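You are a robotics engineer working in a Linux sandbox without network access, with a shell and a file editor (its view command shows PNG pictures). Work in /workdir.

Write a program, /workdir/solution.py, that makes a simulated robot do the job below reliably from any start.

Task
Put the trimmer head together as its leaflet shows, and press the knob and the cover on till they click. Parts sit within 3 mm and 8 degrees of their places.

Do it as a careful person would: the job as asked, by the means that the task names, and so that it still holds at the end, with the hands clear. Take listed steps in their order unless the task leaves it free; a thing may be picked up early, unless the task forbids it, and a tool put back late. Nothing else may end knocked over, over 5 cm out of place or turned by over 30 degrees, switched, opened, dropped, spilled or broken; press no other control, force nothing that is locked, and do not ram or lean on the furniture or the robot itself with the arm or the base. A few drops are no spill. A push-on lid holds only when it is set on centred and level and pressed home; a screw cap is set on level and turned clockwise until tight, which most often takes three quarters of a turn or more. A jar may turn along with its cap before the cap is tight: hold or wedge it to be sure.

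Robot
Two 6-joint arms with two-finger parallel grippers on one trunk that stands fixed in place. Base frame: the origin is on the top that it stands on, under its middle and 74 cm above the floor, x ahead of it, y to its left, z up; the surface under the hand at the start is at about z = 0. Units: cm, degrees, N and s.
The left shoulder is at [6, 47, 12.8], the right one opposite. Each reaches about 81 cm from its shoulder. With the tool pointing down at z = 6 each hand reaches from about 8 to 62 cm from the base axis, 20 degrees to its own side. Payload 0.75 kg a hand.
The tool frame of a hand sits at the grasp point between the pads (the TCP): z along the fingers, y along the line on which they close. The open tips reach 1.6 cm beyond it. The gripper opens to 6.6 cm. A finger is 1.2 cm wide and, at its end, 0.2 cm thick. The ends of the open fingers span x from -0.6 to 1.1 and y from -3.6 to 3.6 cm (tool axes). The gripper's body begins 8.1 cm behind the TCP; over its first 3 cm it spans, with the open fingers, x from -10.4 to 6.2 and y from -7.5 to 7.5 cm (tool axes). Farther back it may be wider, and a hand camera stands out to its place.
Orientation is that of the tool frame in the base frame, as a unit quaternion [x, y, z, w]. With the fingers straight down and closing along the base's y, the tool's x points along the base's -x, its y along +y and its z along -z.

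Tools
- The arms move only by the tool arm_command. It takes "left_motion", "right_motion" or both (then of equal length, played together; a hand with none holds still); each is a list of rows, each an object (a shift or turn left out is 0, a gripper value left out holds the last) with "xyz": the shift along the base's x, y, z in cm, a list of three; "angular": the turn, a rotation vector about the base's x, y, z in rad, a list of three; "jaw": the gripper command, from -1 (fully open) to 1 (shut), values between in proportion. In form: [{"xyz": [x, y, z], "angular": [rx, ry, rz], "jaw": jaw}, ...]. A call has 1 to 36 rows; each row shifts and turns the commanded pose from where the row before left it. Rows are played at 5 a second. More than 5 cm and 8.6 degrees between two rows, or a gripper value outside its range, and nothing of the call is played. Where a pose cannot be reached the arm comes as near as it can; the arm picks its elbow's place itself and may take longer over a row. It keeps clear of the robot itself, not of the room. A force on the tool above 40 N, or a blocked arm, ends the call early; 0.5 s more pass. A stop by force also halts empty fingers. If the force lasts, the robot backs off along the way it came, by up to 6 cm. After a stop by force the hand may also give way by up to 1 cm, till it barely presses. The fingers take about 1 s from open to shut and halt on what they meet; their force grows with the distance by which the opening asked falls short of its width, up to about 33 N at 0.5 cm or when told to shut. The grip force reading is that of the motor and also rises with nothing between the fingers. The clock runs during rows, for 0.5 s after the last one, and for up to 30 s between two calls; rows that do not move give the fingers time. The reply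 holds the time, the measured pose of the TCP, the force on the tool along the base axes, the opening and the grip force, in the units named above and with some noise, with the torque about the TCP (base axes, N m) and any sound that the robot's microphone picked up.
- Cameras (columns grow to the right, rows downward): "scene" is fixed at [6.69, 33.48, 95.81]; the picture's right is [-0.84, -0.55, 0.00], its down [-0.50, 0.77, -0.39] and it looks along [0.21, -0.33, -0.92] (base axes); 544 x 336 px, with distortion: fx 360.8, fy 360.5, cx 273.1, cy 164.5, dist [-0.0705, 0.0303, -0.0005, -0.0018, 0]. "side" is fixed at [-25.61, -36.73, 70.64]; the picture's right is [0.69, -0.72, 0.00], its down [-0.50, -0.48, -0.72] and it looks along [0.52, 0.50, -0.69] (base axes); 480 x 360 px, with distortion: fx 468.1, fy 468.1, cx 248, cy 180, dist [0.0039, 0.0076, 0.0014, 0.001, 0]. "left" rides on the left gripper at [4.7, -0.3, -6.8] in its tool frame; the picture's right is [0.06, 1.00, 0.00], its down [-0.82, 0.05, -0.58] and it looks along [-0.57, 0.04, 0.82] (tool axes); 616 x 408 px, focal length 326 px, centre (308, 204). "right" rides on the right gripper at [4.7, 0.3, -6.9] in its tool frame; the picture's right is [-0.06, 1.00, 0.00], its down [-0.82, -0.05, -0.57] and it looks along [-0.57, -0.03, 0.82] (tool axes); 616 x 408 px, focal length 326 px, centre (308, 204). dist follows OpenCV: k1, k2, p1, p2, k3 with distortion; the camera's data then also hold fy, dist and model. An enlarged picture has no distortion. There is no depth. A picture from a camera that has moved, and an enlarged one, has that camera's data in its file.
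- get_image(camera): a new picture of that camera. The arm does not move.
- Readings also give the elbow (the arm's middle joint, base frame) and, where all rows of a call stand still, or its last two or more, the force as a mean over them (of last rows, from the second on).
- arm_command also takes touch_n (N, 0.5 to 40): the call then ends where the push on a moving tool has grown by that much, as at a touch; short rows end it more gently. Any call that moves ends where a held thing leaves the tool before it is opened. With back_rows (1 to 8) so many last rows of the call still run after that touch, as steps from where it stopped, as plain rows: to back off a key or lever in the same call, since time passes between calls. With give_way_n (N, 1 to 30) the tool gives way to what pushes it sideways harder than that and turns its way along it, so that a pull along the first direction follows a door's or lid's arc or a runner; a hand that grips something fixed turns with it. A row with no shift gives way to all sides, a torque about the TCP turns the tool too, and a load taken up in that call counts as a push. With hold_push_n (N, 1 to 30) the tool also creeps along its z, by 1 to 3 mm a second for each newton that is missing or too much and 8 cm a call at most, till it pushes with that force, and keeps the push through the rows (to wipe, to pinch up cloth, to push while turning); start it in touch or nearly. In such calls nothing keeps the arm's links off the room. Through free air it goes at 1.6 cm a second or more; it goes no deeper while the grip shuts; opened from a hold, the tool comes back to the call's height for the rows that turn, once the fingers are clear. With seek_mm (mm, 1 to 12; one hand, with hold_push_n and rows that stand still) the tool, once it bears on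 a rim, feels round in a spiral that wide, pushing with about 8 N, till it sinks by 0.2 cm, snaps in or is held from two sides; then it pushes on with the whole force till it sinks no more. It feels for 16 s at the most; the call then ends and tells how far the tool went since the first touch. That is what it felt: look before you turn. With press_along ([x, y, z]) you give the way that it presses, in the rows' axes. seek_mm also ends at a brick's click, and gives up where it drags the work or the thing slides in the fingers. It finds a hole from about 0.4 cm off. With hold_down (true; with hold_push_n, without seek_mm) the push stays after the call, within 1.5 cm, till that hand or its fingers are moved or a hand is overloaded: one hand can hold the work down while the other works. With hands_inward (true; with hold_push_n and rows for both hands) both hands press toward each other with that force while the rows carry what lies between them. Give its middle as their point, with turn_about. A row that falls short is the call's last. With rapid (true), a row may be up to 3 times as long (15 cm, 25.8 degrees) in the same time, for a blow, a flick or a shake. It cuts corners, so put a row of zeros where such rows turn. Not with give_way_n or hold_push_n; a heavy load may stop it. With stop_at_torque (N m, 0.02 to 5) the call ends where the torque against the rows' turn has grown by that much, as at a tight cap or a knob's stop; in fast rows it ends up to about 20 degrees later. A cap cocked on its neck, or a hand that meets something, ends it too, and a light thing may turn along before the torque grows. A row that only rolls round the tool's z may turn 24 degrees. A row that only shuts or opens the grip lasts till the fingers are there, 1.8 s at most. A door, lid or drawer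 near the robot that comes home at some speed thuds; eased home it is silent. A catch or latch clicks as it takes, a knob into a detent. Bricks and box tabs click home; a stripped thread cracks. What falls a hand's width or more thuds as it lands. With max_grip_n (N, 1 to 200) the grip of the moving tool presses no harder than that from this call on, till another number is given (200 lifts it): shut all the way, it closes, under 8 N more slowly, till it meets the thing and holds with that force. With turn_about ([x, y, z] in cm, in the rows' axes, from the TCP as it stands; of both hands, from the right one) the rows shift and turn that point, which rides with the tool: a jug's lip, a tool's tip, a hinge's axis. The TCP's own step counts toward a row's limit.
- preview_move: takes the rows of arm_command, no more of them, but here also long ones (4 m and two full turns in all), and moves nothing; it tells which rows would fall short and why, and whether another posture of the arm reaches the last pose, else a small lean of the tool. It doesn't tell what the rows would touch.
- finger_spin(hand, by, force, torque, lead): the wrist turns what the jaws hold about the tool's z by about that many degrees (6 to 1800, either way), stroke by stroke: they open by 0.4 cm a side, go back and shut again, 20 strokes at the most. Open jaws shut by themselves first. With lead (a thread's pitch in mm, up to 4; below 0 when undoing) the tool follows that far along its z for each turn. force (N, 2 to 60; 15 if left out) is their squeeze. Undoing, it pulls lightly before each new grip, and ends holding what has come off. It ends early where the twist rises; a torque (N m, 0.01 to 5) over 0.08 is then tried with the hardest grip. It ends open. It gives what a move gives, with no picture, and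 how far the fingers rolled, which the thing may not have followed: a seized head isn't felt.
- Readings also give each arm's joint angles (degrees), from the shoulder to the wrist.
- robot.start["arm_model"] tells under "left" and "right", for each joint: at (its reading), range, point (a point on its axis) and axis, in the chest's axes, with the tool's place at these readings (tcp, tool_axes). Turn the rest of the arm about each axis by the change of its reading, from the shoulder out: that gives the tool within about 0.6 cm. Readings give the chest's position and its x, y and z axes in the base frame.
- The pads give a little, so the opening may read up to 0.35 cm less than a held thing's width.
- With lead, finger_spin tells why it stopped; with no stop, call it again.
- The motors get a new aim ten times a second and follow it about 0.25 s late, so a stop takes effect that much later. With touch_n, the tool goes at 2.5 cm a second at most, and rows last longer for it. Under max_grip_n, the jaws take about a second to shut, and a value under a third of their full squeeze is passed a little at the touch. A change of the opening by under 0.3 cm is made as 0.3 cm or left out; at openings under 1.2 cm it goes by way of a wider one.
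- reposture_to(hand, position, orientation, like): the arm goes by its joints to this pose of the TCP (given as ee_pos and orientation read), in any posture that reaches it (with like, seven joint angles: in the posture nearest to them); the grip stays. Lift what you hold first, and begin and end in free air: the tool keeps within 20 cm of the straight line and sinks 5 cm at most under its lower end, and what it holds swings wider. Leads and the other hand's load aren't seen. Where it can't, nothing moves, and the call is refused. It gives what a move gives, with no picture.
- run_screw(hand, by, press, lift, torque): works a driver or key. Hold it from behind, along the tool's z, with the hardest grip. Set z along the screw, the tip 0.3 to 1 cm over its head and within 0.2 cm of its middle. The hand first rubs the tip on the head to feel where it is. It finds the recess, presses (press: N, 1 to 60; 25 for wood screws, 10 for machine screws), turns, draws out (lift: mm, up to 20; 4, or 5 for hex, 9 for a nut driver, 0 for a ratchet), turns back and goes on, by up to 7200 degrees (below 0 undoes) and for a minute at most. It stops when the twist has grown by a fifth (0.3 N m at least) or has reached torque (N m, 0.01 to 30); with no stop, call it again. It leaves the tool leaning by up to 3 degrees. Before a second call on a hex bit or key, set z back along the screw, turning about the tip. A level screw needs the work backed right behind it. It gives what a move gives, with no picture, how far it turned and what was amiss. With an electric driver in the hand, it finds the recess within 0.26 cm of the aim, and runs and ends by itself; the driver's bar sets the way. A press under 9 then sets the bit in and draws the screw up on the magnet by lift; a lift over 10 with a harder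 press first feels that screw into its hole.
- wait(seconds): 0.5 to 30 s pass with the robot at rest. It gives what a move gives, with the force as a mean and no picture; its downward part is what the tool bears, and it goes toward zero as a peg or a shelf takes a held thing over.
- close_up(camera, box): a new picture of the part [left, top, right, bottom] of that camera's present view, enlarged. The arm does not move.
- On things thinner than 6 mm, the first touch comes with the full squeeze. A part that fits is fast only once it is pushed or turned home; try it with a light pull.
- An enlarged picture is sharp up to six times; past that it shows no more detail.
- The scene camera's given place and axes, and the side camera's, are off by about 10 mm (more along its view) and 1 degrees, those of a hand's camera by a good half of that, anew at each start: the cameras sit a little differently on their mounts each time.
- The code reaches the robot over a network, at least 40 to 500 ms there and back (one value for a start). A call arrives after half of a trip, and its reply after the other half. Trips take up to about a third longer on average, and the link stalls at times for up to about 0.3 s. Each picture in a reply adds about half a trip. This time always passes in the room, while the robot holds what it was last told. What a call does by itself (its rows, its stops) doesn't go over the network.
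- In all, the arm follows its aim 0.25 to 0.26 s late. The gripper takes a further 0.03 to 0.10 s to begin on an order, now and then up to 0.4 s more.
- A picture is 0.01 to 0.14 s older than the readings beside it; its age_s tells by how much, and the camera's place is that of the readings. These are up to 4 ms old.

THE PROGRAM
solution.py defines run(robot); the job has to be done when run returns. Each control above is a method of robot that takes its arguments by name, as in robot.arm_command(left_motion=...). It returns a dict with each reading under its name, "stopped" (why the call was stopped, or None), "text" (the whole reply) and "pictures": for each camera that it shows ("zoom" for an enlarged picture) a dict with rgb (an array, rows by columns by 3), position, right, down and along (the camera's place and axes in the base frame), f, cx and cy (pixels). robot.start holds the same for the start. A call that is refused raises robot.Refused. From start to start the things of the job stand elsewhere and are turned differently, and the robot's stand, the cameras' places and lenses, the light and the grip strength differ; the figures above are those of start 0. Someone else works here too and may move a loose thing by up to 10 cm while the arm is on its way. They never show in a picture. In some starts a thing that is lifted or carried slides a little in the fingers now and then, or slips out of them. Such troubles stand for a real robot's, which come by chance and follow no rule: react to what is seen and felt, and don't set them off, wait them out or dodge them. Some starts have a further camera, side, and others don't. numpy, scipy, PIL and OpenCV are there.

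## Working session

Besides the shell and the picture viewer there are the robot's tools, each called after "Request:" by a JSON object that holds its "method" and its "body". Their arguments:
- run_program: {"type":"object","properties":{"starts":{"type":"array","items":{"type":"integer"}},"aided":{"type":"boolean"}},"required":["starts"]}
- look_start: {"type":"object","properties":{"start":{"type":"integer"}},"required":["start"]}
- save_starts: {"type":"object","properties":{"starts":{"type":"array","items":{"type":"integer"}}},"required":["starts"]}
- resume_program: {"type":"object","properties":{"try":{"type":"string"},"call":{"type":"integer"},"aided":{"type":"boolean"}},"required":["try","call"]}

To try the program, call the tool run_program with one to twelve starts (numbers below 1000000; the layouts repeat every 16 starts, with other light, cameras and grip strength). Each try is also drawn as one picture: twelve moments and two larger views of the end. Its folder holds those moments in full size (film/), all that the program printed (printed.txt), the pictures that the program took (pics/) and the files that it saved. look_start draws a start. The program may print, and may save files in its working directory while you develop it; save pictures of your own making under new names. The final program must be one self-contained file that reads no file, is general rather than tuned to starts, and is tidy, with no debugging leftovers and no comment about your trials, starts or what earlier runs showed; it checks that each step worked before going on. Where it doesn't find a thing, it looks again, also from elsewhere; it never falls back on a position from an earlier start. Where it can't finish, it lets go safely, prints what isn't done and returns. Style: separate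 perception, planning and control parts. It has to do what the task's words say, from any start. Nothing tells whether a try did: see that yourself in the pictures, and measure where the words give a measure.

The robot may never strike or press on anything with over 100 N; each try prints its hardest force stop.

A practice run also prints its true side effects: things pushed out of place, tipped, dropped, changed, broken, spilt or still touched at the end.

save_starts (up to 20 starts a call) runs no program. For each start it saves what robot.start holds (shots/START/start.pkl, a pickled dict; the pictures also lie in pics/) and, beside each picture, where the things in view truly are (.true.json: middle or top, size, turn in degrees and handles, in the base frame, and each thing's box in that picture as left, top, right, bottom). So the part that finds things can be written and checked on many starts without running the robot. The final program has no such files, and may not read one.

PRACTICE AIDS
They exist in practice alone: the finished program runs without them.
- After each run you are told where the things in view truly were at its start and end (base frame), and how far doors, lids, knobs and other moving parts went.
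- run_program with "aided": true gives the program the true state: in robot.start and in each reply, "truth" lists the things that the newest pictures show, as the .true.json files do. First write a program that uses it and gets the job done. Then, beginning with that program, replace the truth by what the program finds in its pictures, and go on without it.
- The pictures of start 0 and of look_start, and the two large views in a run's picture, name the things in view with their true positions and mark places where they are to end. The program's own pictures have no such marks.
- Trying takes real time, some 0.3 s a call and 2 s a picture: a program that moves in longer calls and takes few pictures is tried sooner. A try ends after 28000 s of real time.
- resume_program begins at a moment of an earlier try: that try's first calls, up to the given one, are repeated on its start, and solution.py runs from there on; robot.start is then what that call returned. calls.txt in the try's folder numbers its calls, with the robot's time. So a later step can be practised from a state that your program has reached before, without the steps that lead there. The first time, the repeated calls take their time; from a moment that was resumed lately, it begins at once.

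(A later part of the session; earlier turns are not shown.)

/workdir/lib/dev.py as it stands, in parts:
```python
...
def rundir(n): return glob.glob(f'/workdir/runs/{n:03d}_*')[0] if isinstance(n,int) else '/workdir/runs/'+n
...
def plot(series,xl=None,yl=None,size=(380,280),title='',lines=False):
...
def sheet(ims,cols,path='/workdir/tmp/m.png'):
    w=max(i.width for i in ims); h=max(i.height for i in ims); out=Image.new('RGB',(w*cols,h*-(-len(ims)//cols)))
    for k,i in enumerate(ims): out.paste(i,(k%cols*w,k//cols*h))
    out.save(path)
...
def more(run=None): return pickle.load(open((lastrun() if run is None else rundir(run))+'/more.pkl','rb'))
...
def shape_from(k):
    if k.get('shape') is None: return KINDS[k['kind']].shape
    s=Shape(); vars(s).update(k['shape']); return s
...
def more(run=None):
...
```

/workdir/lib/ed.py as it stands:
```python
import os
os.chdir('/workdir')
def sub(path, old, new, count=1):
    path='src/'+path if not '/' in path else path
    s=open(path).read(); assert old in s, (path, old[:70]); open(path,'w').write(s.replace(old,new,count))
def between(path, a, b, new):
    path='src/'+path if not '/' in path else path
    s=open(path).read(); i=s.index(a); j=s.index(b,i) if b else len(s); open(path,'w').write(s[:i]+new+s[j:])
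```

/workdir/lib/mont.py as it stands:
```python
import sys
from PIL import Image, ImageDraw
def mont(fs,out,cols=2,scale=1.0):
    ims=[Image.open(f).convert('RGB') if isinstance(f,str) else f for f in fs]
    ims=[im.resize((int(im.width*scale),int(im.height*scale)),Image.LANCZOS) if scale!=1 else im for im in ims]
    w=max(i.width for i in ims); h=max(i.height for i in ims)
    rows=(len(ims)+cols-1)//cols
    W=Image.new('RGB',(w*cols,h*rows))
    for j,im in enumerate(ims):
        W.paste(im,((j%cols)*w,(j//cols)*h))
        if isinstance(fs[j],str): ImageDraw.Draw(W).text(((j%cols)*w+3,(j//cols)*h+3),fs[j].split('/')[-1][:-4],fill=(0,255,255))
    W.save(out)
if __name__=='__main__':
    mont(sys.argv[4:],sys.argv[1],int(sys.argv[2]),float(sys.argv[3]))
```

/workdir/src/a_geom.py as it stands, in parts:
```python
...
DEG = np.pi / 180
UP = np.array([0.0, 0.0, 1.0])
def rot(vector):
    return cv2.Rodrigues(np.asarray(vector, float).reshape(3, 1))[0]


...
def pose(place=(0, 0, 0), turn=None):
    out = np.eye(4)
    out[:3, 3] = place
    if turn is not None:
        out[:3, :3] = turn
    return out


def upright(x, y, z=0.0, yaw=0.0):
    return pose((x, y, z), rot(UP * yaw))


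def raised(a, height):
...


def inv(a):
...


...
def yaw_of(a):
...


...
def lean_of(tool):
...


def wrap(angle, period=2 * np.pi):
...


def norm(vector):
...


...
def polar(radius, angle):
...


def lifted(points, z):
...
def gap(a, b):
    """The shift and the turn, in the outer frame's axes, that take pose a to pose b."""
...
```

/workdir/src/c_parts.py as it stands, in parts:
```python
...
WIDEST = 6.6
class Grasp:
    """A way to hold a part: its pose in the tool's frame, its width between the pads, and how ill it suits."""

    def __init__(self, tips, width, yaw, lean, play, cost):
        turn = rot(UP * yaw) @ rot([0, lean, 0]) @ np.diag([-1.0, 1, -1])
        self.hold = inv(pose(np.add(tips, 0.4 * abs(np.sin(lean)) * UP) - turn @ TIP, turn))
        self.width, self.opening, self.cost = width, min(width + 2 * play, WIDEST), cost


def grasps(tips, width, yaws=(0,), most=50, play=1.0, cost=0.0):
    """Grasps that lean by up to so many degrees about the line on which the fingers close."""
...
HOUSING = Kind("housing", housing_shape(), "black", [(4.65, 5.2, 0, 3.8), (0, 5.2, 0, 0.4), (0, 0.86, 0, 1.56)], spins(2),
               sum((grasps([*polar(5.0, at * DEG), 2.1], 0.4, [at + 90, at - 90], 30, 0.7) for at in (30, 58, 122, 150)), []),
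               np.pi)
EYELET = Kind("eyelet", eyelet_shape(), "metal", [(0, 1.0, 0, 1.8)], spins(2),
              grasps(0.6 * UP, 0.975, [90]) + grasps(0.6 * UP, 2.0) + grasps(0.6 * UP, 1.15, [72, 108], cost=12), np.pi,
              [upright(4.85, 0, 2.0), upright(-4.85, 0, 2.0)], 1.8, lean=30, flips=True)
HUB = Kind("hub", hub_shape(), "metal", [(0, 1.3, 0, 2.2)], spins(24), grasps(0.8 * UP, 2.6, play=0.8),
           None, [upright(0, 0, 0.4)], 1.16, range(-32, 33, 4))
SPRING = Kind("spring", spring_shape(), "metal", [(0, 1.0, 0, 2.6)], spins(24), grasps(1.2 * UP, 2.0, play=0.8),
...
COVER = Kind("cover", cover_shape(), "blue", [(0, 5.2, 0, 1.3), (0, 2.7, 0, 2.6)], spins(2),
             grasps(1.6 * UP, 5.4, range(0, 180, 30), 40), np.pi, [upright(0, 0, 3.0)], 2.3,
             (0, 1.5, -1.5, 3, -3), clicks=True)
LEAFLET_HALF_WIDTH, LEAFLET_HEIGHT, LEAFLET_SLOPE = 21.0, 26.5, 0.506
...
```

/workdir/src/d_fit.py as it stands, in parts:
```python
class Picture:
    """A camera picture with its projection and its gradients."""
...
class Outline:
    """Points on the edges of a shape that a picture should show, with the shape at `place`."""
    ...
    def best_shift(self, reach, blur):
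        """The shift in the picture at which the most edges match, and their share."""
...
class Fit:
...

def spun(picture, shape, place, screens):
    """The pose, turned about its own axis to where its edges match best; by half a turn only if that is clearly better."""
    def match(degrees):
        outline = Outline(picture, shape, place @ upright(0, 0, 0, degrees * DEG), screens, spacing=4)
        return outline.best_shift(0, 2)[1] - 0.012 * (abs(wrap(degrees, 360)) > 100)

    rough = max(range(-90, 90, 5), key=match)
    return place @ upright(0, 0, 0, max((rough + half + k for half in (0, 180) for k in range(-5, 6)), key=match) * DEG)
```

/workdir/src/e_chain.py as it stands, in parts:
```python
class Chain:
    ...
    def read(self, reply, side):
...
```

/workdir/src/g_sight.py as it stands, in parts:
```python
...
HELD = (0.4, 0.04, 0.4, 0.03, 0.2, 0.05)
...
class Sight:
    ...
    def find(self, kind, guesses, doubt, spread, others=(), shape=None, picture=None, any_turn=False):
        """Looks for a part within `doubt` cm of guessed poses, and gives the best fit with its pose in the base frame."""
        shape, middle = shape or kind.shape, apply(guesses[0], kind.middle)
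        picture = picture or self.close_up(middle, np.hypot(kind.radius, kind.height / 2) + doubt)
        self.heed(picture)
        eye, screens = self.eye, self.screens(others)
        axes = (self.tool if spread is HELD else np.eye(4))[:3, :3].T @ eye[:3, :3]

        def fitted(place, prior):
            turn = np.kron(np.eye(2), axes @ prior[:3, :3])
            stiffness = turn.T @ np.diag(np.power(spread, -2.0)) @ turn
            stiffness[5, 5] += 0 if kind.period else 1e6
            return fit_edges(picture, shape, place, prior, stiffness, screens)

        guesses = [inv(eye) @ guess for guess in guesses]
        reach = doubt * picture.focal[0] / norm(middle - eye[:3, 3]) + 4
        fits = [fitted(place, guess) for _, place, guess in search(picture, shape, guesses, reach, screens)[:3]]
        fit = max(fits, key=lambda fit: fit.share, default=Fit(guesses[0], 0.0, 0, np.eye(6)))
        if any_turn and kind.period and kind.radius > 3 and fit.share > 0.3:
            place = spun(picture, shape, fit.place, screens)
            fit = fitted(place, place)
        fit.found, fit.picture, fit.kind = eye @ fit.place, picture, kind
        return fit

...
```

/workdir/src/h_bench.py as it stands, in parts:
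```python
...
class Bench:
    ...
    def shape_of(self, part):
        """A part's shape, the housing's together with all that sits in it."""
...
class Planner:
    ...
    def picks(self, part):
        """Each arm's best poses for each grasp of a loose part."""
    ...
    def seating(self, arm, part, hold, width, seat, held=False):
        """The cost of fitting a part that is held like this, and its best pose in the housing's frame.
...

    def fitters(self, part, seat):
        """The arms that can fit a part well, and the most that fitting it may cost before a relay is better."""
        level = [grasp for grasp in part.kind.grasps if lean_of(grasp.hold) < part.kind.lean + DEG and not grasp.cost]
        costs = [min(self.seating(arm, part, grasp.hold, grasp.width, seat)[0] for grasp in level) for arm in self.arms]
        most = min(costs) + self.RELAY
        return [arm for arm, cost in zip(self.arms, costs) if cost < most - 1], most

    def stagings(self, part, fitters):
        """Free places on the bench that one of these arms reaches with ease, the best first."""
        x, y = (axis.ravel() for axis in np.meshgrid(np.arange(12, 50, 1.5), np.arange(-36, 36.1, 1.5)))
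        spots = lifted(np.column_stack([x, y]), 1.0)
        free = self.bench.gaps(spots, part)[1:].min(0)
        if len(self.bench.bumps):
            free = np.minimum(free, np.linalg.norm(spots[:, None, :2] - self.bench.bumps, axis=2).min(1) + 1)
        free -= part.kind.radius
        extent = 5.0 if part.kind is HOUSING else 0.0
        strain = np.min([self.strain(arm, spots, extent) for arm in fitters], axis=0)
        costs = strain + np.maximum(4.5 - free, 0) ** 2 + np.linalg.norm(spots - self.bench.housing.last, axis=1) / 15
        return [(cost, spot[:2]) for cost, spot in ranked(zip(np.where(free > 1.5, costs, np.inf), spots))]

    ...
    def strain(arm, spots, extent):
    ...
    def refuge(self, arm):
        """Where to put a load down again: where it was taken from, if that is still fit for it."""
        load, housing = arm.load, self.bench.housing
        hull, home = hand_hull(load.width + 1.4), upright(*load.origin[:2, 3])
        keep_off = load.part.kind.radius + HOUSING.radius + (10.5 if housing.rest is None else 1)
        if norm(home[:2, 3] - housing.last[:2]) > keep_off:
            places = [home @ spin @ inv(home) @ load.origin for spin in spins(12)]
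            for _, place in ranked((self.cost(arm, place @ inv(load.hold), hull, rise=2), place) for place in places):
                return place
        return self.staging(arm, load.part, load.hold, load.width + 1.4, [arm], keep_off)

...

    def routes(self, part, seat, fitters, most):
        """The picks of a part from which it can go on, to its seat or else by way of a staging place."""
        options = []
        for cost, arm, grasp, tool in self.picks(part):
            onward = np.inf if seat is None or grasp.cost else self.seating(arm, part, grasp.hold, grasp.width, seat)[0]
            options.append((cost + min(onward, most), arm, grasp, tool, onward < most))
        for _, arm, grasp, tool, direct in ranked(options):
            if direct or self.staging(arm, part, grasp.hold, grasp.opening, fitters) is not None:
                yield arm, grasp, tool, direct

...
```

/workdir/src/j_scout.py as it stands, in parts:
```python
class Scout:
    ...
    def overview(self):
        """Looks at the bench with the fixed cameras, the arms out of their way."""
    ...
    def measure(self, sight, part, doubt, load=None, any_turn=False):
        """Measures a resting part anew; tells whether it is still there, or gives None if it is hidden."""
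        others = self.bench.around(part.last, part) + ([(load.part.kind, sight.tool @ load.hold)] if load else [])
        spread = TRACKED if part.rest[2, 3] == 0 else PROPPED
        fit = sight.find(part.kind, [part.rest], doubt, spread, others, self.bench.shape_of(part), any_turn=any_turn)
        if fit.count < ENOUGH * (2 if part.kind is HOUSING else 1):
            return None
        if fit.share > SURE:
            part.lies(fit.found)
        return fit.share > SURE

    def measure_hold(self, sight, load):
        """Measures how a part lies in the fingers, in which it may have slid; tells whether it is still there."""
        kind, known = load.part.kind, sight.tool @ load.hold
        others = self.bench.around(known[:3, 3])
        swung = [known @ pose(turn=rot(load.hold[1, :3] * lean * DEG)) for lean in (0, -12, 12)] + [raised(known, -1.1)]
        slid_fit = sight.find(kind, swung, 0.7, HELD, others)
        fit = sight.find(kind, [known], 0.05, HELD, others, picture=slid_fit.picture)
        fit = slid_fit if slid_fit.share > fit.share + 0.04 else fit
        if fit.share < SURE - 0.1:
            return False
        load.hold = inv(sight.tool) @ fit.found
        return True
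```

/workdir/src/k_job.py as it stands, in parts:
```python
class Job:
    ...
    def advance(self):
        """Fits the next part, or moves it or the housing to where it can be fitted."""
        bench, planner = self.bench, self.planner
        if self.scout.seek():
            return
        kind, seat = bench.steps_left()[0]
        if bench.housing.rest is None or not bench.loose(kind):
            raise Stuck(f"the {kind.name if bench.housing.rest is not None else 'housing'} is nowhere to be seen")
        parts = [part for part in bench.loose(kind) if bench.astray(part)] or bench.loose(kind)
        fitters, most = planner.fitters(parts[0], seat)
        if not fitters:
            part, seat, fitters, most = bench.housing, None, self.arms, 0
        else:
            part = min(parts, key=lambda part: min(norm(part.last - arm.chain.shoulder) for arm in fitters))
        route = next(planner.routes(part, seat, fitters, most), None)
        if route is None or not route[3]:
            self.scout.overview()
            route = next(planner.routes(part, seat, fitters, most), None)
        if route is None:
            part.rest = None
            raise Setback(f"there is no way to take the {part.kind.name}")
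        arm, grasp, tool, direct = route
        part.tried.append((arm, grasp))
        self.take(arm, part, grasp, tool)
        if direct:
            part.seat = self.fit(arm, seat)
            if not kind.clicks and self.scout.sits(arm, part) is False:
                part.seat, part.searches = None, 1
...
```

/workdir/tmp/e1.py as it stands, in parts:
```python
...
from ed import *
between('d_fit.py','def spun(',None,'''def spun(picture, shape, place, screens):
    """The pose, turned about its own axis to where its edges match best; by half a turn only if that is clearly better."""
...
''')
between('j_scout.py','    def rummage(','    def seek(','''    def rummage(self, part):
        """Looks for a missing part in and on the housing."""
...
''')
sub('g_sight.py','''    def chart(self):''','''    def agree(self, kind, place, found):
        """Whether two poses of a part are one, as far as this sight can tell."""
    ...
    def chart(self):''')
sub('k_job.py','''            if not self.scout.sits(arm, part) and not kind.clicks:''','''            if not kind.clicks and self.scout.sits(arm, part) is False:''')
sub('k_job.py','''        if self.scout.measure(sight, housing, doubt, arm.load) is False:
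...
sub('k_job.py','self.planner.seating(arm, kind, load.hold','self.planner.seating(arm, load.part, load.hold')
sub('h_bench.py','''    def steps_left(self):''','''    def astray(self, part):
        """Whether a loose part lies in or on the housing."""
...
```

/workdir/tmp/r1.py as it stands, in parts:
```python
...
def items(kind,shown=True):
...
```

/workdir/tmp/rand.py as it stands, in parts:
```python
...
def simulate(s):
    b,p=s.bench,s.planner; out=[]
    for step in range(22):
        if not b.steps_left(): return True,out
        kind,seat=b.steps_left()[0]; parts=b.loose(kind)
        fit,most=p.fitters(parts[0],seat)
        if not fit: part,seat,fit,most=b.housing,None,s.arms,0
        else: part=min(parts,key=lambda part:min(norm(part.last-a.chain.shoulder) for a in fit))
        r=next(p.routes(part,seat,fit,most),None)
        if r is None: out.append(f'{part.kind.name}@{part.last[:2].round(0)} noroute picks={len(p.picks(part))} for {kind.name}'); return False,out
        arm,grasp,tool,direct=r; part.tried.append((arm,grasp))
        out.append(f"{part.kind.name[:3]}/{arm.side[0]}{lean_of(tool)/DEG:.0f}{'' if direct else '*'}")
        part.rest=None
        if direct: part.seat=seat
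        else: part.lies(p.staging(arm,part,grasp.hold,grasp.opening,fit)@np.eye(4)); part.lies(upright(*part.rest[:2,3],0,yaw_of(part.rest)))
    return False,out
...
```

View /workdir/tmp/m.png

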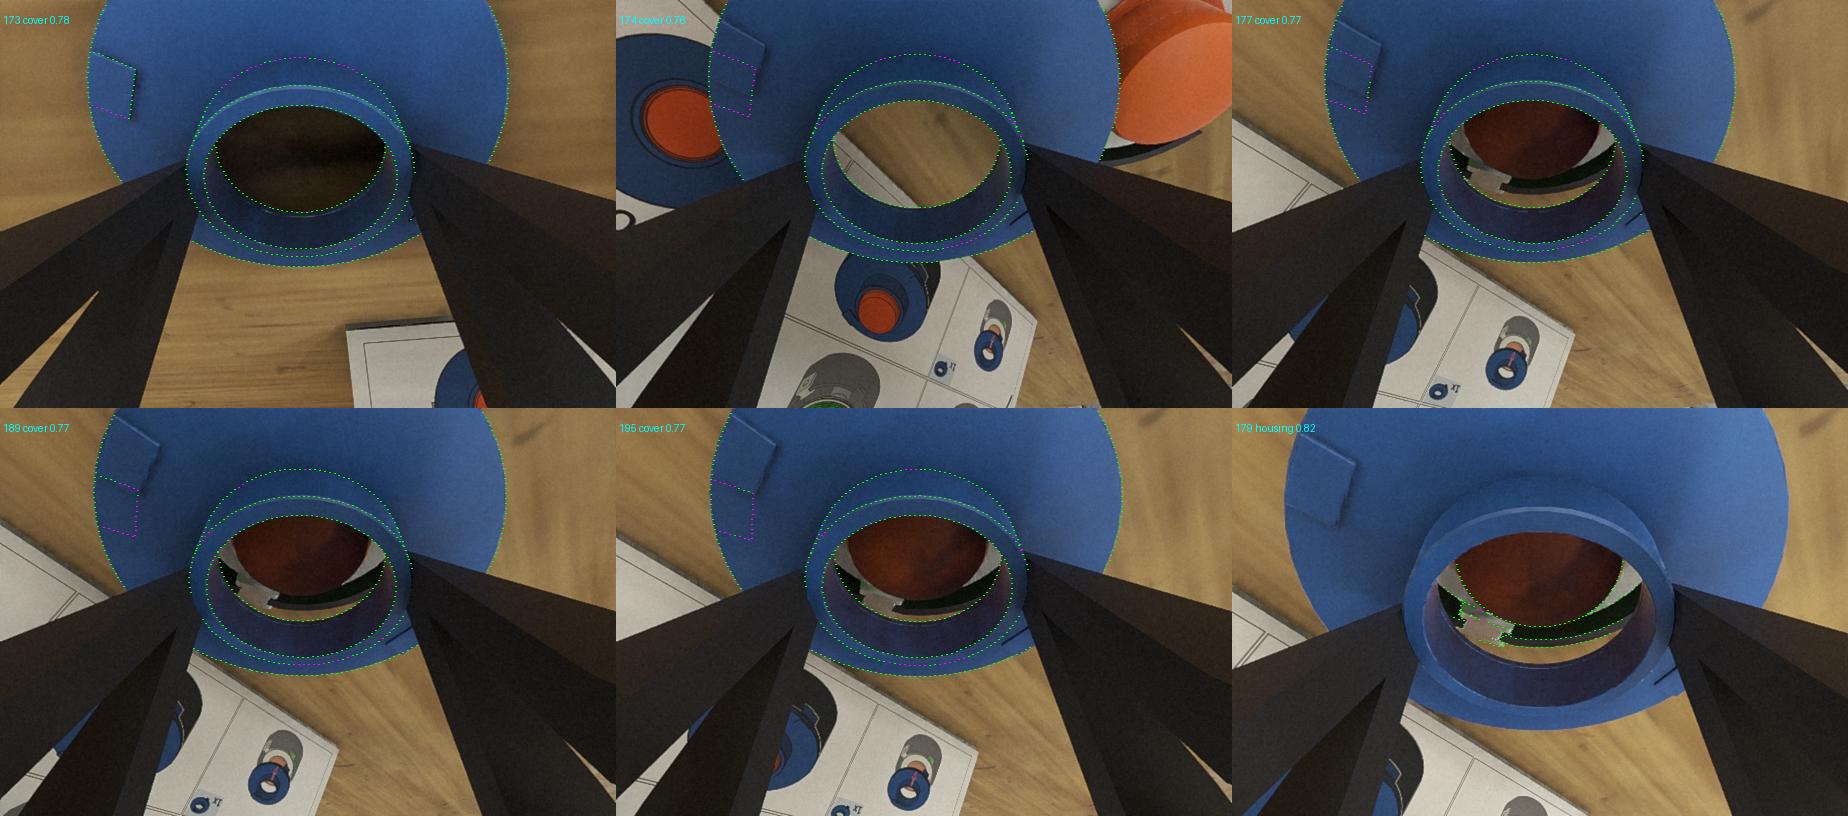

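```bash
cd /workdir && sed -n 80,130p lib/dev.py; cat > tmp/coverspin.py <<'EOF'
exec(open('/workdir/lib/dev.py').read())
def stream(run):
    with open(run+'/keep.pkl','rb') as f:
        while True:
            try: yield pickle.load(f)
            except EOFError: return
out=[]
for run in sorted(glob.glob('runs/03[134]_*')):
    n=0
    for k in stream(run):
        if k['kind']=='cover' and k['spread']==HELD and k['doubt']<0.1:
            n+=1
            if n<=2 or '034_start49' in run and n<9: out.append(dict(k,run=run))
pickle.dump(out,open('tmp/heldcover.pkl','wb')); print(len(out))
EOF
python3 tmp/coverspin.py; tail -n +52 tmp/rand0.txt | grep -c ok; grep FAIL tmp/rand0.txt; grep -c hou tmp/rand0.txt
```

```text
        s=10**np.floor(np.log10((l[1]-l[0])/4)); s*=[k for k in(1,2,5,10) if (l[1]-l[0])/(s*k)<=9][0]; return np.arange(np.ceil(l[0]/s)*s,l[1],s)
    for t in ticks(xl): d.line([f(t,yl[0]),f(t,yl[1])],fill=(120,)*3 if abs(t)<1e-9 else (220,)*3); d.text((f(t,yl[0])[0]-8,size[1]-16),'%.3g'%round(t,6),fill='black')
    for t in ticks(yl): d.line([f(xl[0],t),f(xl[1],t)],fill=(120,)*3 if abs(t)<1e-9 else (220,)*3); d.text((1,f(0,t)[1]-5),'%.3g'%round(t,6),fill='black')
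    for s,c in zip(series,['red','green','blue','orange','purple','black','cyan']*9):
        P=[f(x,y) for x,y in zip(np.ravel(s[0]),np.ravel(s[1]))]
        if lines: d.line(P,fill=c)
        for u,v in P: d.ellipse([u-1,v-1,u+1,v+1],fill=c)
    d.text((40,1),title,fill='black'); return im
def sheet(ims,cols,path='/workdir/tmp/m.png'):
    w=max(i.width for i in ims); h=max(i.height for i in ims); out=Image.new('RGB',(w*cols,h*-(-len(ims)//cols)))
    for k,i in enumerate(ims): out.paste(i,(k%cols*w,k//cols*h))
    out.save(path)
KINDS={k.name:k for k in(HOUSING,EYELET,HUB,SPRING,SPOOL,KNOB,COVER)}
def aspic(rgb,f,c): return Picture(dict(rgb=rgb,f=f,cx=c[0],cy=c[1],position=np.zeros(3),right=[1,0,0],down=[0,1,0],along=[0,0,1]))
def more(run=None): return pickle.load(open((lastrun() if run is None else rundir(run))+'/more.pkl','rb'))
def kept(K,cols=3,path='/workdir/tmp/m.png',scale=1.0,marks=True):
    ims=[overlay(Picture(k['pic']),[(KINDS[k['kind']].shape,k['place'],k['screens'])] if marks else [],f"{k['tag']} {k['kind']} {k['share']:.2f}") for k in K]
    sheet([i.resize((int(i.width*scale),int(i.height*scale)),Image.LANCZOS) for i in ims],cols,path)
def shape_from(k):
    if k.get('shape') is None: return KINDS[k['kind']].shape
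    s=Shape(); vars(s).update(k['shape']); return s
def kept(K,cols=3,path='/workdir/tmp/m.png',scale=1.0,marks=True):
    ims=[overlay(Picture(k['pic']),[(shape_from(k),k['place'],k['screens'])] if marks else [],f"{k['tag']} {k['kind']} {k['share']:.2f}") for k in K]
    sheet([i.resize((int(i.width*scale),int(i.height*scale)),Image.LANCZOS) for i in ims],cols,path)

def more(run=None):
    d=lastrun() if run is None else rundir(run)
    out=pickle.load(open(d+'/more.pkl','rb')) if os.path.exists(d+'/more.pkl') else {}
    if os.path.exists(d+'/keep.pkl'):
        out['keep']=[]; f=open(d+'/keep.pkl','rb')
        while True:
            try: out['keep'].append(pickle.load(f))
            except EOFError: break
    return out
54
7
0
```

```bash
cd /workdir && wc -l tmp/rand0.txt; pgrep -f rand.py; cat > tmp/coverspin2.py <<'EOF'
exec(open('/workdir/lib/dev.py').read())
K=pickle.load(open('tmp/heldcover.pkl','rb')); ims=[]
A=np.arange(-90,91,1.5)
for k in K:
    p=Picture(k['pic']); hold=inv(k['tool'])@k['eye']@k['place']
    phi=wrap(np.arctan2(hold[1,1],hold[0,1]),np.pi)/DEG
    m=np.array([Outline(p,COVER.shape,k['place']@upright(0,0,0,a*DEG),k['screens'],spacing=4).best_shift(0,2)[1] for a in A])
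    ims.append(plot([(A,m-m[len(A)//2])],yl=(-0.04,0.03),size=(230,150),title=f"{k['run'][5:]} {k['tag']} phi{phi:.0f}",lines=True))
sheet(ims,8)
EOF
python3 tmp/coverspin2.py
```

```text
58 tmp/rand0.txt
7562
```

View /workdir/tmp/m.png

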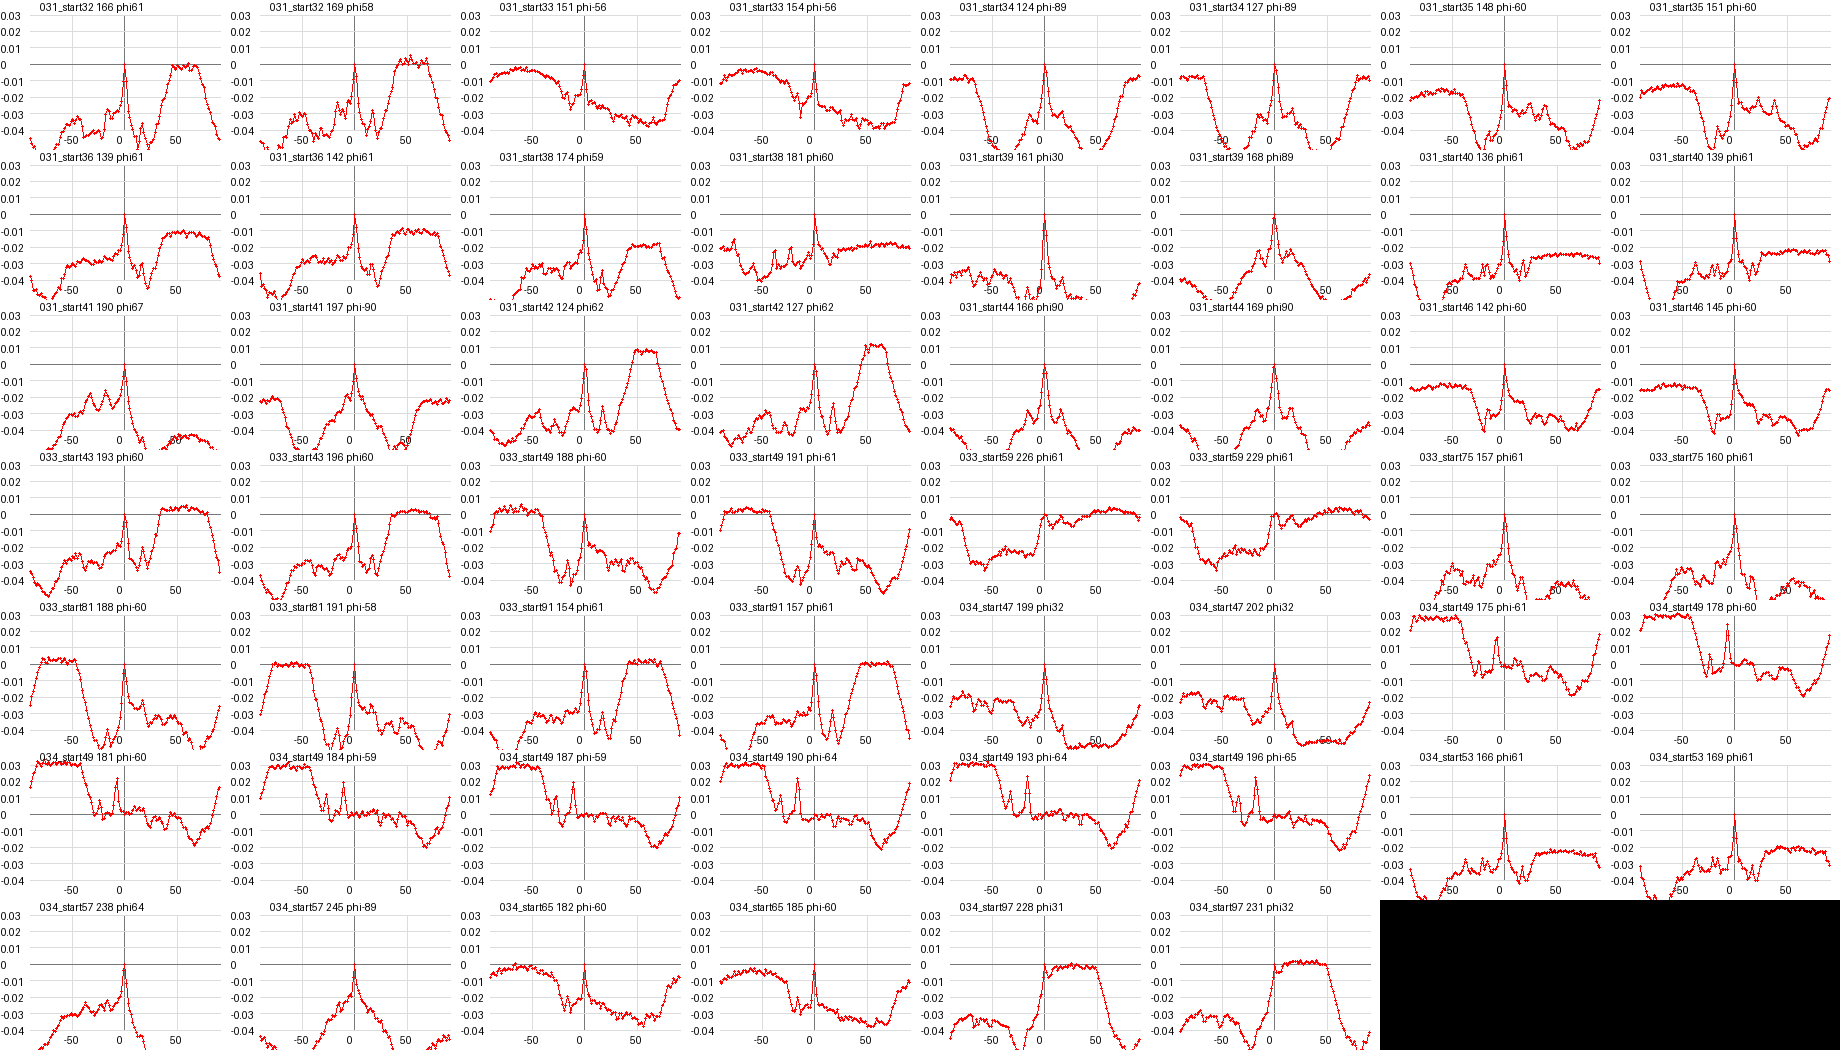

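```bash
cd /workdir && pkill -f rand.py; cat > tmp/e2.py <<'EOF'
import sys; sys.path.insert(0,'/workdir/lib')
from ed import *
between('d_fit.py','def spun(',None,'''def turned_match(picture, shape, place, screens, degrees):
    return Outline(picture, shape, place @ upright(0, 0, 0, degrees * DEG), screens, spacing=4).best_shift(0, 2)[1]


def any_spin(match):
    """The turn in degrees at which a shape's edges match best; half a turn more only if that is clearly better."""
    rough = max(range(-90, 90, 5), key=match)
    return max((rough + half + k for half in (0, 180) for k in range(-5, 6)), key=lambda turn: match(turn) - 0.012 * (turn > 92))


def small_spin(match):
    """The small turn in degrees at which a shape's few marks stand out; none if they are out of sight."""
    turns = np.arange(-18, 19) * 1.5
    matches = np.array([match(turn) for turn in turns])
    peaks = matches[3:-3] - np.maximum(matches[:-6], matches[6:])
    return turns[3 + peaks.argmax()] if peaks.max() > 0.007 else 0.0
''')
sub('g_sight.py','''            place = spun(picture, shape, fit.place, screens)
''','''            spin = (small_spin if spread is HELD else any_spin)(partial(turned_match, picture, shape, fit.place, screens))
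            place = fit.place @ upright(0, 0, 0, spin * DEG)
''')
sub('j_scout.py','sight.find(kind, swung, 0.7, HELD, others)','sight.find(kind, swung, 0.7, HELD, others, any_turn=True)')
sub('j_scout.py','''        fit = slid_fit if slid_fit.share > fit.share + 0.04 else fit''','''        fit = slid_fit if slid_fit.share > fit.share + (0.01 if kind is COVER else 0.04) else fit''')
sub('j_scout.py','''        fit = sight.find(part.kind, [part.rest], doubt, spread, others, self.bench.shape_of(part), any_turn=any_turn)
''','''        shifts = lifted(polar(0.5, np.arange(6) * np.pi / 3), 0) if part.kind is HOUSING else []
        guesses = [part.rest] + [pose(shift) @ part.rest for shift in shifts]
        fit = sight.find(part.kind, guesses, doubt, spread, others, self.bench.shape_of(part), any_turn=any_turn)
''')
sub('c_parts.py','''1.16, range(-32, 33, 4))''','''1.16, [turn + past for turn in range(-30, 31, 6) for past in (3, 0)])''')
sub('c_parts.py','''    """A way to hold a part: its pose in the tool's frame, its width between the pads, and how ill it suits."""

    def __init__(self, tips, width, yaw, lean, play, cost):''','''    """A way to hold a part: its pose in the tool's frame, its width between the pads, and how ill it suits."""

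    ONLY_TO_MOVE = 12.0

    def __init__(self, tips, width, yaw, lean, play, cost):''')
sub('c_parts.py','''        self.width, self.opening, self.cost = width, min(width + 2 * play, WIDEST), cost
''','''        self.width, self.opening, self.cost = width, min(width + 2 * play, WIDEST), cost
        self.fits = cost < self.ONLY_TO_MOVE
''')
sub('c_parts.py','cost=12)','cost=Grasp.ONLY_TO_MOVE)')
sub('c_parts.py','''grasps(1.6 * UP, 5.4, range(0, 180, 30), 40), np.pi, [upright(0, 0, 3.0)], 2.3,
             (0, 1.5, -1.5, 3, -3), clicks=True)''','''grasps(1.6 * UP, 5.4, (0, 30, 150), 40) + grasps(1.6 * UP, 5.4, (60, 90, 120), 40, cost=2), np.pi,
             [upright(0, 0, 3.0)], 2.3, (0, 1.5, -1.5, 3, -3), clicks=True)''')
sub('h_bench.py','part.kind.lean + DEG and not grasp.cost]','part.kind.lean + DEG and grasp.fits]')
sub('h_bench.py','''            onward = np.inf if seat is None or grasp.cost else self.seating(arm, part, grasp.hold, grasp.width, seat)[0]
''','''            onward = self.seating(arm, part, grasp.hold, grasp.width, seat)[0] if seat is not None and grasp.fits else np.inf
''')
between('h_bench.py','    def fitters(','    def stagings(','''    def fitters(self, part, seat):
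        """The arms that can fit a part, with what that costs each of them."""
        level = [grasp for grasp in part.kind.grasps if lean_of(grasp.hold) < part.kind.lean + DEG and grasp.fits]
        costs = {arm: min(self.seating(arm, part, grasp.hold, grasp.width, seat)[0] for grasp in level) for arm in self.arms}
        return {arm: cost for arm, cost in costs.items() if np.isfinite(cost)}

''')
sub('h_bench.py','''"""Free places on the bench that one of these arms reaches with ease, the best first."""''','''"""Free places on the bench from which one of the fitters goes on with ease, the best first."""''')
sub('h_bench.py','[self.strain(arm, spots, extent) for arm in fitters]','[self.strain(arm, spots, extent) + cost for arm, cost in fitters.items()]')
sub('h_bench.py','load.width + 1.4, [arm], keep_off)','load.width + 1.4, {arm: 0}, keep_off)')
sub('h_bench.py','def routes(self, part, seat, fitters, most):','def routes(self, part, seat, fitters):')
sub('h_bench.py','''        options = []
        for cost, arm, grasp, tool in self.picks(part):
            onward''','''        options, most = [], min(fitters.values()) + self.RELAY
        for cost, arm, grasp, tool in self.picks(part):
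            onward''')
between('k_job.py','        fitters, most = planner.fitters(','        if route is None:\n            part.rest','''        fitters = planner.fitters(parts[0], seat)
        if fitters:
            best = min(fitters, key=fitters.get)
            part = min(parts, key=lambda part: norm(part.last - best.chain.shoulder))
        else:
            part, seat, fitters = bench.housing, None, dict.fromkeys(self.arms, 0)
        route = next(planner.routes(part, seat, fitters), None)
        if route is None or not route[3]:
            self.scout.overview()
            route = next(planner.routes(part, seat, fitters), None)
''')
EOF
python3 tmp/e2.py && ./mk.sh exp/dbg.py && cat >> lib/dev.py <<'EOF'

class Replay(Sight):
    """A sight made from a kept find."""
    def __init__(s,k): s.k=k; s.picture=Picture(k['pic'])
    eye=property(lambda s:s.k['eye']); tool=property(lambda s:s.k['tool'])
    def heed(s,p): pass
    def screens(s,others=()): return s.k['screens'].astype(float)
    def close_up(s,*a): return s.picture
def stream(run):
    with open((run if '/' in run else rundir(run))+'/keep.pkl','rb') as f:
        while True:
            try: yield pickle.load(f)
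            except EOFError: return
EOF
cat > tmp/t1.py <<'EOF'
exec(open('/workdir/lib/dev.py').read())
import time
K=more('034_start97')['keep']
for i in (116,117,151,152):
    k=K[i]; g=k['guesses'][0]; t=time.time()
    f=Replay(k).find(HOUSING,[g]+[pose(s)@g for s in lifted(polar(0.5,np.arange(6)*np.pi/3),0)],k['doubt'],k['spread'],shape=shape_from(k),any_turn=k['doubt']>1.9)
    print(i,round(k['share'],2),round(f.share,2),f.found[:3,3],yaw_of(f.found)/DEG,round(time.time()-t,2))
for k in pickle.load(open('tmp/heldcover.pkl','rb')):
    s=Replay(k); known=k['guesses'][0]; hold=inv(k['tool'])@known
    swung = [known @ pose(turn=rot(hold[1, :3] * lean * DEG)) for lean in (0, -12, 12)] + [raised(known, -1.1)]
    t=time.time(); f=s.find(COVER,swung,0.7,HELD,any_turn=True)
    print(k['run'][5:],k['tag'],f"{k['share']:.3f} {f.share-k['share']:+.3f} turn {yaw_of(inv(k['eye']@k['place'])@f.found)/DEG:.1f} {time.time()-t:.1f}s",end=' | ')
EOF
python3 tmp/t1.py
```

```text
116 0.42 0.83 [42.335 -2.691  0.028] 34.12957861441126 0.56
117 0.48 0.83 [42.334 -2.691  0.028] 34.104817816021665 1.8
151 0.41 0.49 [41.708 -2.293  0.03 ] 31.066225864513893 0.49
152 0.56 0.8 [41.71  -2.289  0.008] 100.67317943346517 1.6
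031_start32 166 0.790 -0.001 turn 0.0 1.5s | 031_start32 169 0.794 -0.000 turn 0.0 1.4s | 031_start33 151 0.779 +0.001 turn -0.2 1.4s | 031_start33 154 0.789 -0.000 turn -0.0 1.5s | 031_start34 124 0.810 -0.000 turn 0.0 1.5s | 031_start34 127 0.810 +0.000 turn 0.0 1.5s | 031_start35 148 0.802 -0.000 turn -0.0 1.5s | 031_start35 151 0.825 +0.001 turn 0.2 1.5s | 031_start36 139 0.818 +0.000 turn -0.0 1.5s | 031_start36 142 0.819 +0.001 turn -0.0 1.5s | 031_start38 174 0.841 +0.000 turn -0.0 1.1s | 031_start38 181 0.818 -0.000 turn 0.0 1.5s | 031_start39 161 0.841 -0.000 turn -0.0 1.1s | 031_start39 168 0.808 +0.000 turn 0.0 1.4s | 031_start40 136 0.831 +0.000 turn 0.0 1.5s | 031_start40 139 0.840 +0.000 turn -0.0 1.6s | 031_start41 190 0.834 +0.000 turn -0.1 1.1s | 031_start41 197 0.839 -0.000 turn 0.0 1.5s | 031_start42 124 0.795 +0.000 turn -0.0 1.4s | 031_start42 127 0.804 -0.000 turn -0.0 1.4s | 031_start44 166 0.799 +0.000 turn -0.0 1.4s | 031_start44 169 0.803 +0.000 turn 0.0 1.4s | 031_start46 142 0.816 +0.001 turn -0.0 1.5s | 031_start46 145 0.834 -0.000 turn 0.0 1.6s | 033_start43 193 0.801 +0.000 turn 0.0 1.4s | 033_start43 196 0.806 +0.001 turn 0.0 1.4s | 033_start49 188 0.789 +0.000 turn -0.1 1.5s | 033_start49 191 0.805 +0.000 turn 0.0 1.5s | 033_start59 226 0.795 +0.000 turn -0.0 1.5s | 033_start59 229 0.796 +0.001 turn 0.0 1.5s | 033_start75 157 0.817 +0.001 turn -0.0 1.4s | 033_start75 160 0.828 +0.000 turn -0.0 1.4s | 033_start81 188 0.827 -0.000 turn -0.1 1.5s | 033_start81 191 0.820 +0.001 turn -0.1 1.5s | 033_start91 154 0.795 +0.000 turn -0.0 1.5s | 033_start91 157 0.791 -0.001 turn 0.0 1.5s | 034_start47 199 0.855 -0.000 turn -0.0 1.4s | 034_start47 202 0.851 -0.000 turn 0.0 1.4s | 034_start49 175 0.762 +0.022 turn -7.6 1.5s | 034_start49 178 0.765 +0.024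 turn -6.8 1.5s | 034_start49 181 0.778 +0.025 turn -7.3 1.5s | 034_start49 184 0.739 +0.023 turn -10.1 1.5s | 034_start49 187 0.769 +0.017 turn -10.4 1.5s | 034_start49 190 0.773 +0.018 turn -15.7 1.5s | 034_start49 193 0.750 +0.021 turn -16.0 1.5s | 034_start49 196 0.771 +0.021 turn -17.3 1.5s | 034_start53 166 0.834 +0.000 turn 0.0 1.5s | 034_start53 169 0.839 -0.000 turn 0.0 1.3s | 034_start57 238 0.852 +0.000 turn 0.0 1.0s | 034_start57 245 0.862 +0.001 turn -0.0 1.0s | 034_start65 182 0.792 +0.000 turn 0.0 1.1s | 034_start65 185 0.807 +0.002 turn 0.0 1.1s | 034_start97 228 0.806 -0.000 turn 0.0 1.1s | 034_start97 231 0.802 -0.000 turn -0.0 1.1s | 
```

```bash
cd /workdir && cat > tmp/t2.py <<'EOF'
exec(open('/workdir/lib/dev.py').read())
rows=[]
for run in sorted(glob.glob('runs/03[134]_*')):
    prev=None
    for k in stream(run):
        if k['spread']==HELD:
            if k['doubt']>0.1: prev=k
            elif prev is not None:
                g=gap(k['place'],prev['place'])
                rows.append((run[5:],k['tag'],k['kind'],k['share'],prev['share']-k['share'],norm(g[:3]),norm(g[3:])/DEG))
print(len(rows))
for r in rows:
    if r[4]>0.005: print(*r[:3],*np.round(r[3:],3))
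EOF
python3 tmp/t2.py; sed -i 's/fit,most=p.fitters(parts\[0\],seat)/fit=p.fitters(parts[0],seat)/; s/part,seat,fit,most=b.housing,None,s.arms,0/part,seat,fit=b.housing,None,dict.fromkeys(s.arms,0)/; s/key=lambda part:min(norm(part.last-a.chain.shoulder) for a in fit))/key=lambda part:norm(part.last-min(fit,key=fit.get).chain.shoulder))/; s/p.routes(part,seat,fit,most)/p.routes(part,seat,fit)/' tmp/rand.py; (OMP_NUM_THREADS=1 nohup python3 tmp/rand.py 50 400 > tmp/rand0.txt 2>&1 &)
```

```text
600
031_start32 97 eyelet 0.797 0.008 0.001 0.039
031_start33 124 spool 0.743 0.006 0.001 0.006
031_start34 34 eyelet 0.801 0.005 0.005 0.064
031_start34 85 spring 0.671 0.026 1.051 5.997
031_start34 112 knob 0.659 0.085 0.475 13.055
031_start35 64 eyelet 0.792 0.03 0.077 5.223
031_start35 76 eyelet 0.733 0.021 0.022 2.149
031_start39 74 eyelet 0.765 0.012 0.106 4.314
031_start39 77 eyelet 0.784 0.009 0.056 3.314
031_start40 52 eyelet 0.793 0.015 0.056 4.13
031_start41 121 eyelet 0.798 0.007 0.036 0.805
031_start41 151 spring 0.702 0.024 0.064 1.833
031_start41 181 knob 0.846 0.01 0.142 4.449
031_start42 70 hub 0.582 0.156 0.068 3.971
031_start42 85 spring 0.657 0.095 0.607 8.956
033_start43 124 eyelet 0.799 0.013 0.082 6.85
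033_start59 148 eyelet 0.778 0.005 0.004 0.087
033_start75 88 eyelet 0.783 0.007 0.042 3.076
033_start81 90 eyelet 0.819 0.006 0.001 0.05
033_start81 108 eyelet 0.834 0.007 0.017 1.198
033_start81 173 knob 0.368 0.429 1.196 4.549
033_start91 70 eyelet 0.732 0.052 0.063 2.763
033_start97 70 eyelet 0.813 0.006 0.007 0.091
033_start97 1136 eyelet 0.759 0.015 0.086 4.414
034_start47 107 eyelet 0.828 0.019 0.055 3.593
034_start47 140 spring 0.677 0.006 0.823 3.942
034_start49 85 eyelet 0.844 0.008 0.004 0.022
034_start53 71 eyelet 0.775 0.032 0.256 8.35
034_start53 172 cover 0.829 0.005 0.0 0.004
034_start57 162 eyelet 0.761 0.006 0.047 1.673
034_start57 195 spring 0.73 0.011 0.542 8.992
034_start65 106 eyelet 0.808 0.008 0.083 3.957
034_start97 82 eyelet 0.84 0.011 0.048 3.396
034_start97 150 hub 0.744 0.028 0.04 1.726
034_start97 176 hub 0.71 0.012 0.16 3.521
```

```bash
cd /workdir && cat > tmp/e3.py <<'EOF'
import sys; sys.path.insert(0,'/workdir/lib')
from ed import *
sub('j_scout.py','''HELD, others, picture=slid_fit.picture)''','''HELD, others, picture=slid_fit.picture, any_turn=True)''')
sub('j_scout.py','(0.01 if kind is COVER else 0.04)','0.04')
EOF
python3 tmp/e3.py && ./mk.sh exp/dbg.py; cat exp/log.py; cat lib/stat.py; cat tmp/slides.py
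```

```text
import pickle
np.set_printoptions(precision=2, suppress=True, linewidth=170)
class Logged:
    def __init__(s, robot):
        s._r = robot; s.start = robot.start; s.Refused = robot.Refused; s.tag = ''
        s.log = [dict(name='start', kw={}, r={k: v for k, v in robot.start.items() if k != 'pictures'}, pics=robot.start.get('pictures'), tag='')]
    def __getattr__(s, name):
        f = getattr(s._r, name)
        def call(**kw):
            r = f(**kw)
            s.log.append(dict(name=name, kw=kw, r={k: v for k, v in r.items() if k != 'pictures'}, pics=None, tag=s.tag))
            return r
        return call
    def save(s, **more):
        pickle.dump(s.log, open('log.pkl', 'wb'))
        if more: pickle.dump(more, open('more.pkl', 'wb'))
import sys,re,glob
for d in sorted(glob.glob('/workdir/runs/'+sys.argv[1]+'*')):
    L=open(d+'/notes.txt').read().split('\n'); kind=None; out=[]; t0=0
    for i,l in enumerate(L):
        m=re.match(r'\[(\d+)\] (TAKE|FIT|PUSH_HOME|PUT|SETBACK) (\w+) ?(\w*)',l)
        if not m: continue
        c=int(m.group(1))
        if m.group(2)=='TAKE': kind=m.group(4); tk=c
        if m.group(2)=='FIT': t0=c
        if m.group(2)=='PUT': out.append(f'{kind[:3]}:put')
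        if m.group(2)=='SETBACK': out.append('!'+str(c))
        if m.group(2)=='PUSH_HOME':
            zs=lambda ls:[float(re.search(r'part \[(.*?)\]',x).group(1).split()[2]) for x in ls if 'part [' in x]
            j=i+1
            while 'part [' in L[j]: j+=1
            seat=dict(eyelet=2,hub=.4,spring=1.81,spool=.95,knob=3.56,cover=3)[kind]
            out.append(f"{kind[:3]} {t0-tk}+{c-t0} {zs(L[:i])[-1]-seat:+.2f}"+(f"({j-i-2})" if kind in('knob','cover') else ''))
    print(d.split('_start')[1],' | '.join(out))
import glob,re,sys,numpy as np
for d in sorted(glob.glob('runs/'+sys.argv[1]+'*')):
    try: L=open(d+'/notes.txt').read().split('\n')
    except: continue
    out=[]; n=0
    for i,l in enumerate(L):
        if 'TAKE' in l: n=0
        m=re.search(r'\[(\d+)\].*find#\d+ . (\w+) HELD (\S+) n\d+ at \[(.*?)\].* d \[(.*?)\] \[(.*?)\]',l)
        if m and 'HELD' not in L[i-1]:
            dd=np.array(m.group(5).split(),float); r=np.array(m.group(6).split(),float); n+=1
            if n<=2 and (abs(dd[2])>0.25 or np.linalg.norm(r[:2])>4 or float(m.group(3))<0.55): out.append(f'{m.group(1)}:{m.group(2)}#{n} {m.group(3)} {dd} {r}')
        if 'slipped' in l and 'LANDED' not in L[i-1]: out.append(l[:50])
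    if out: print(d[5:],*out,sep='\n    ')
```

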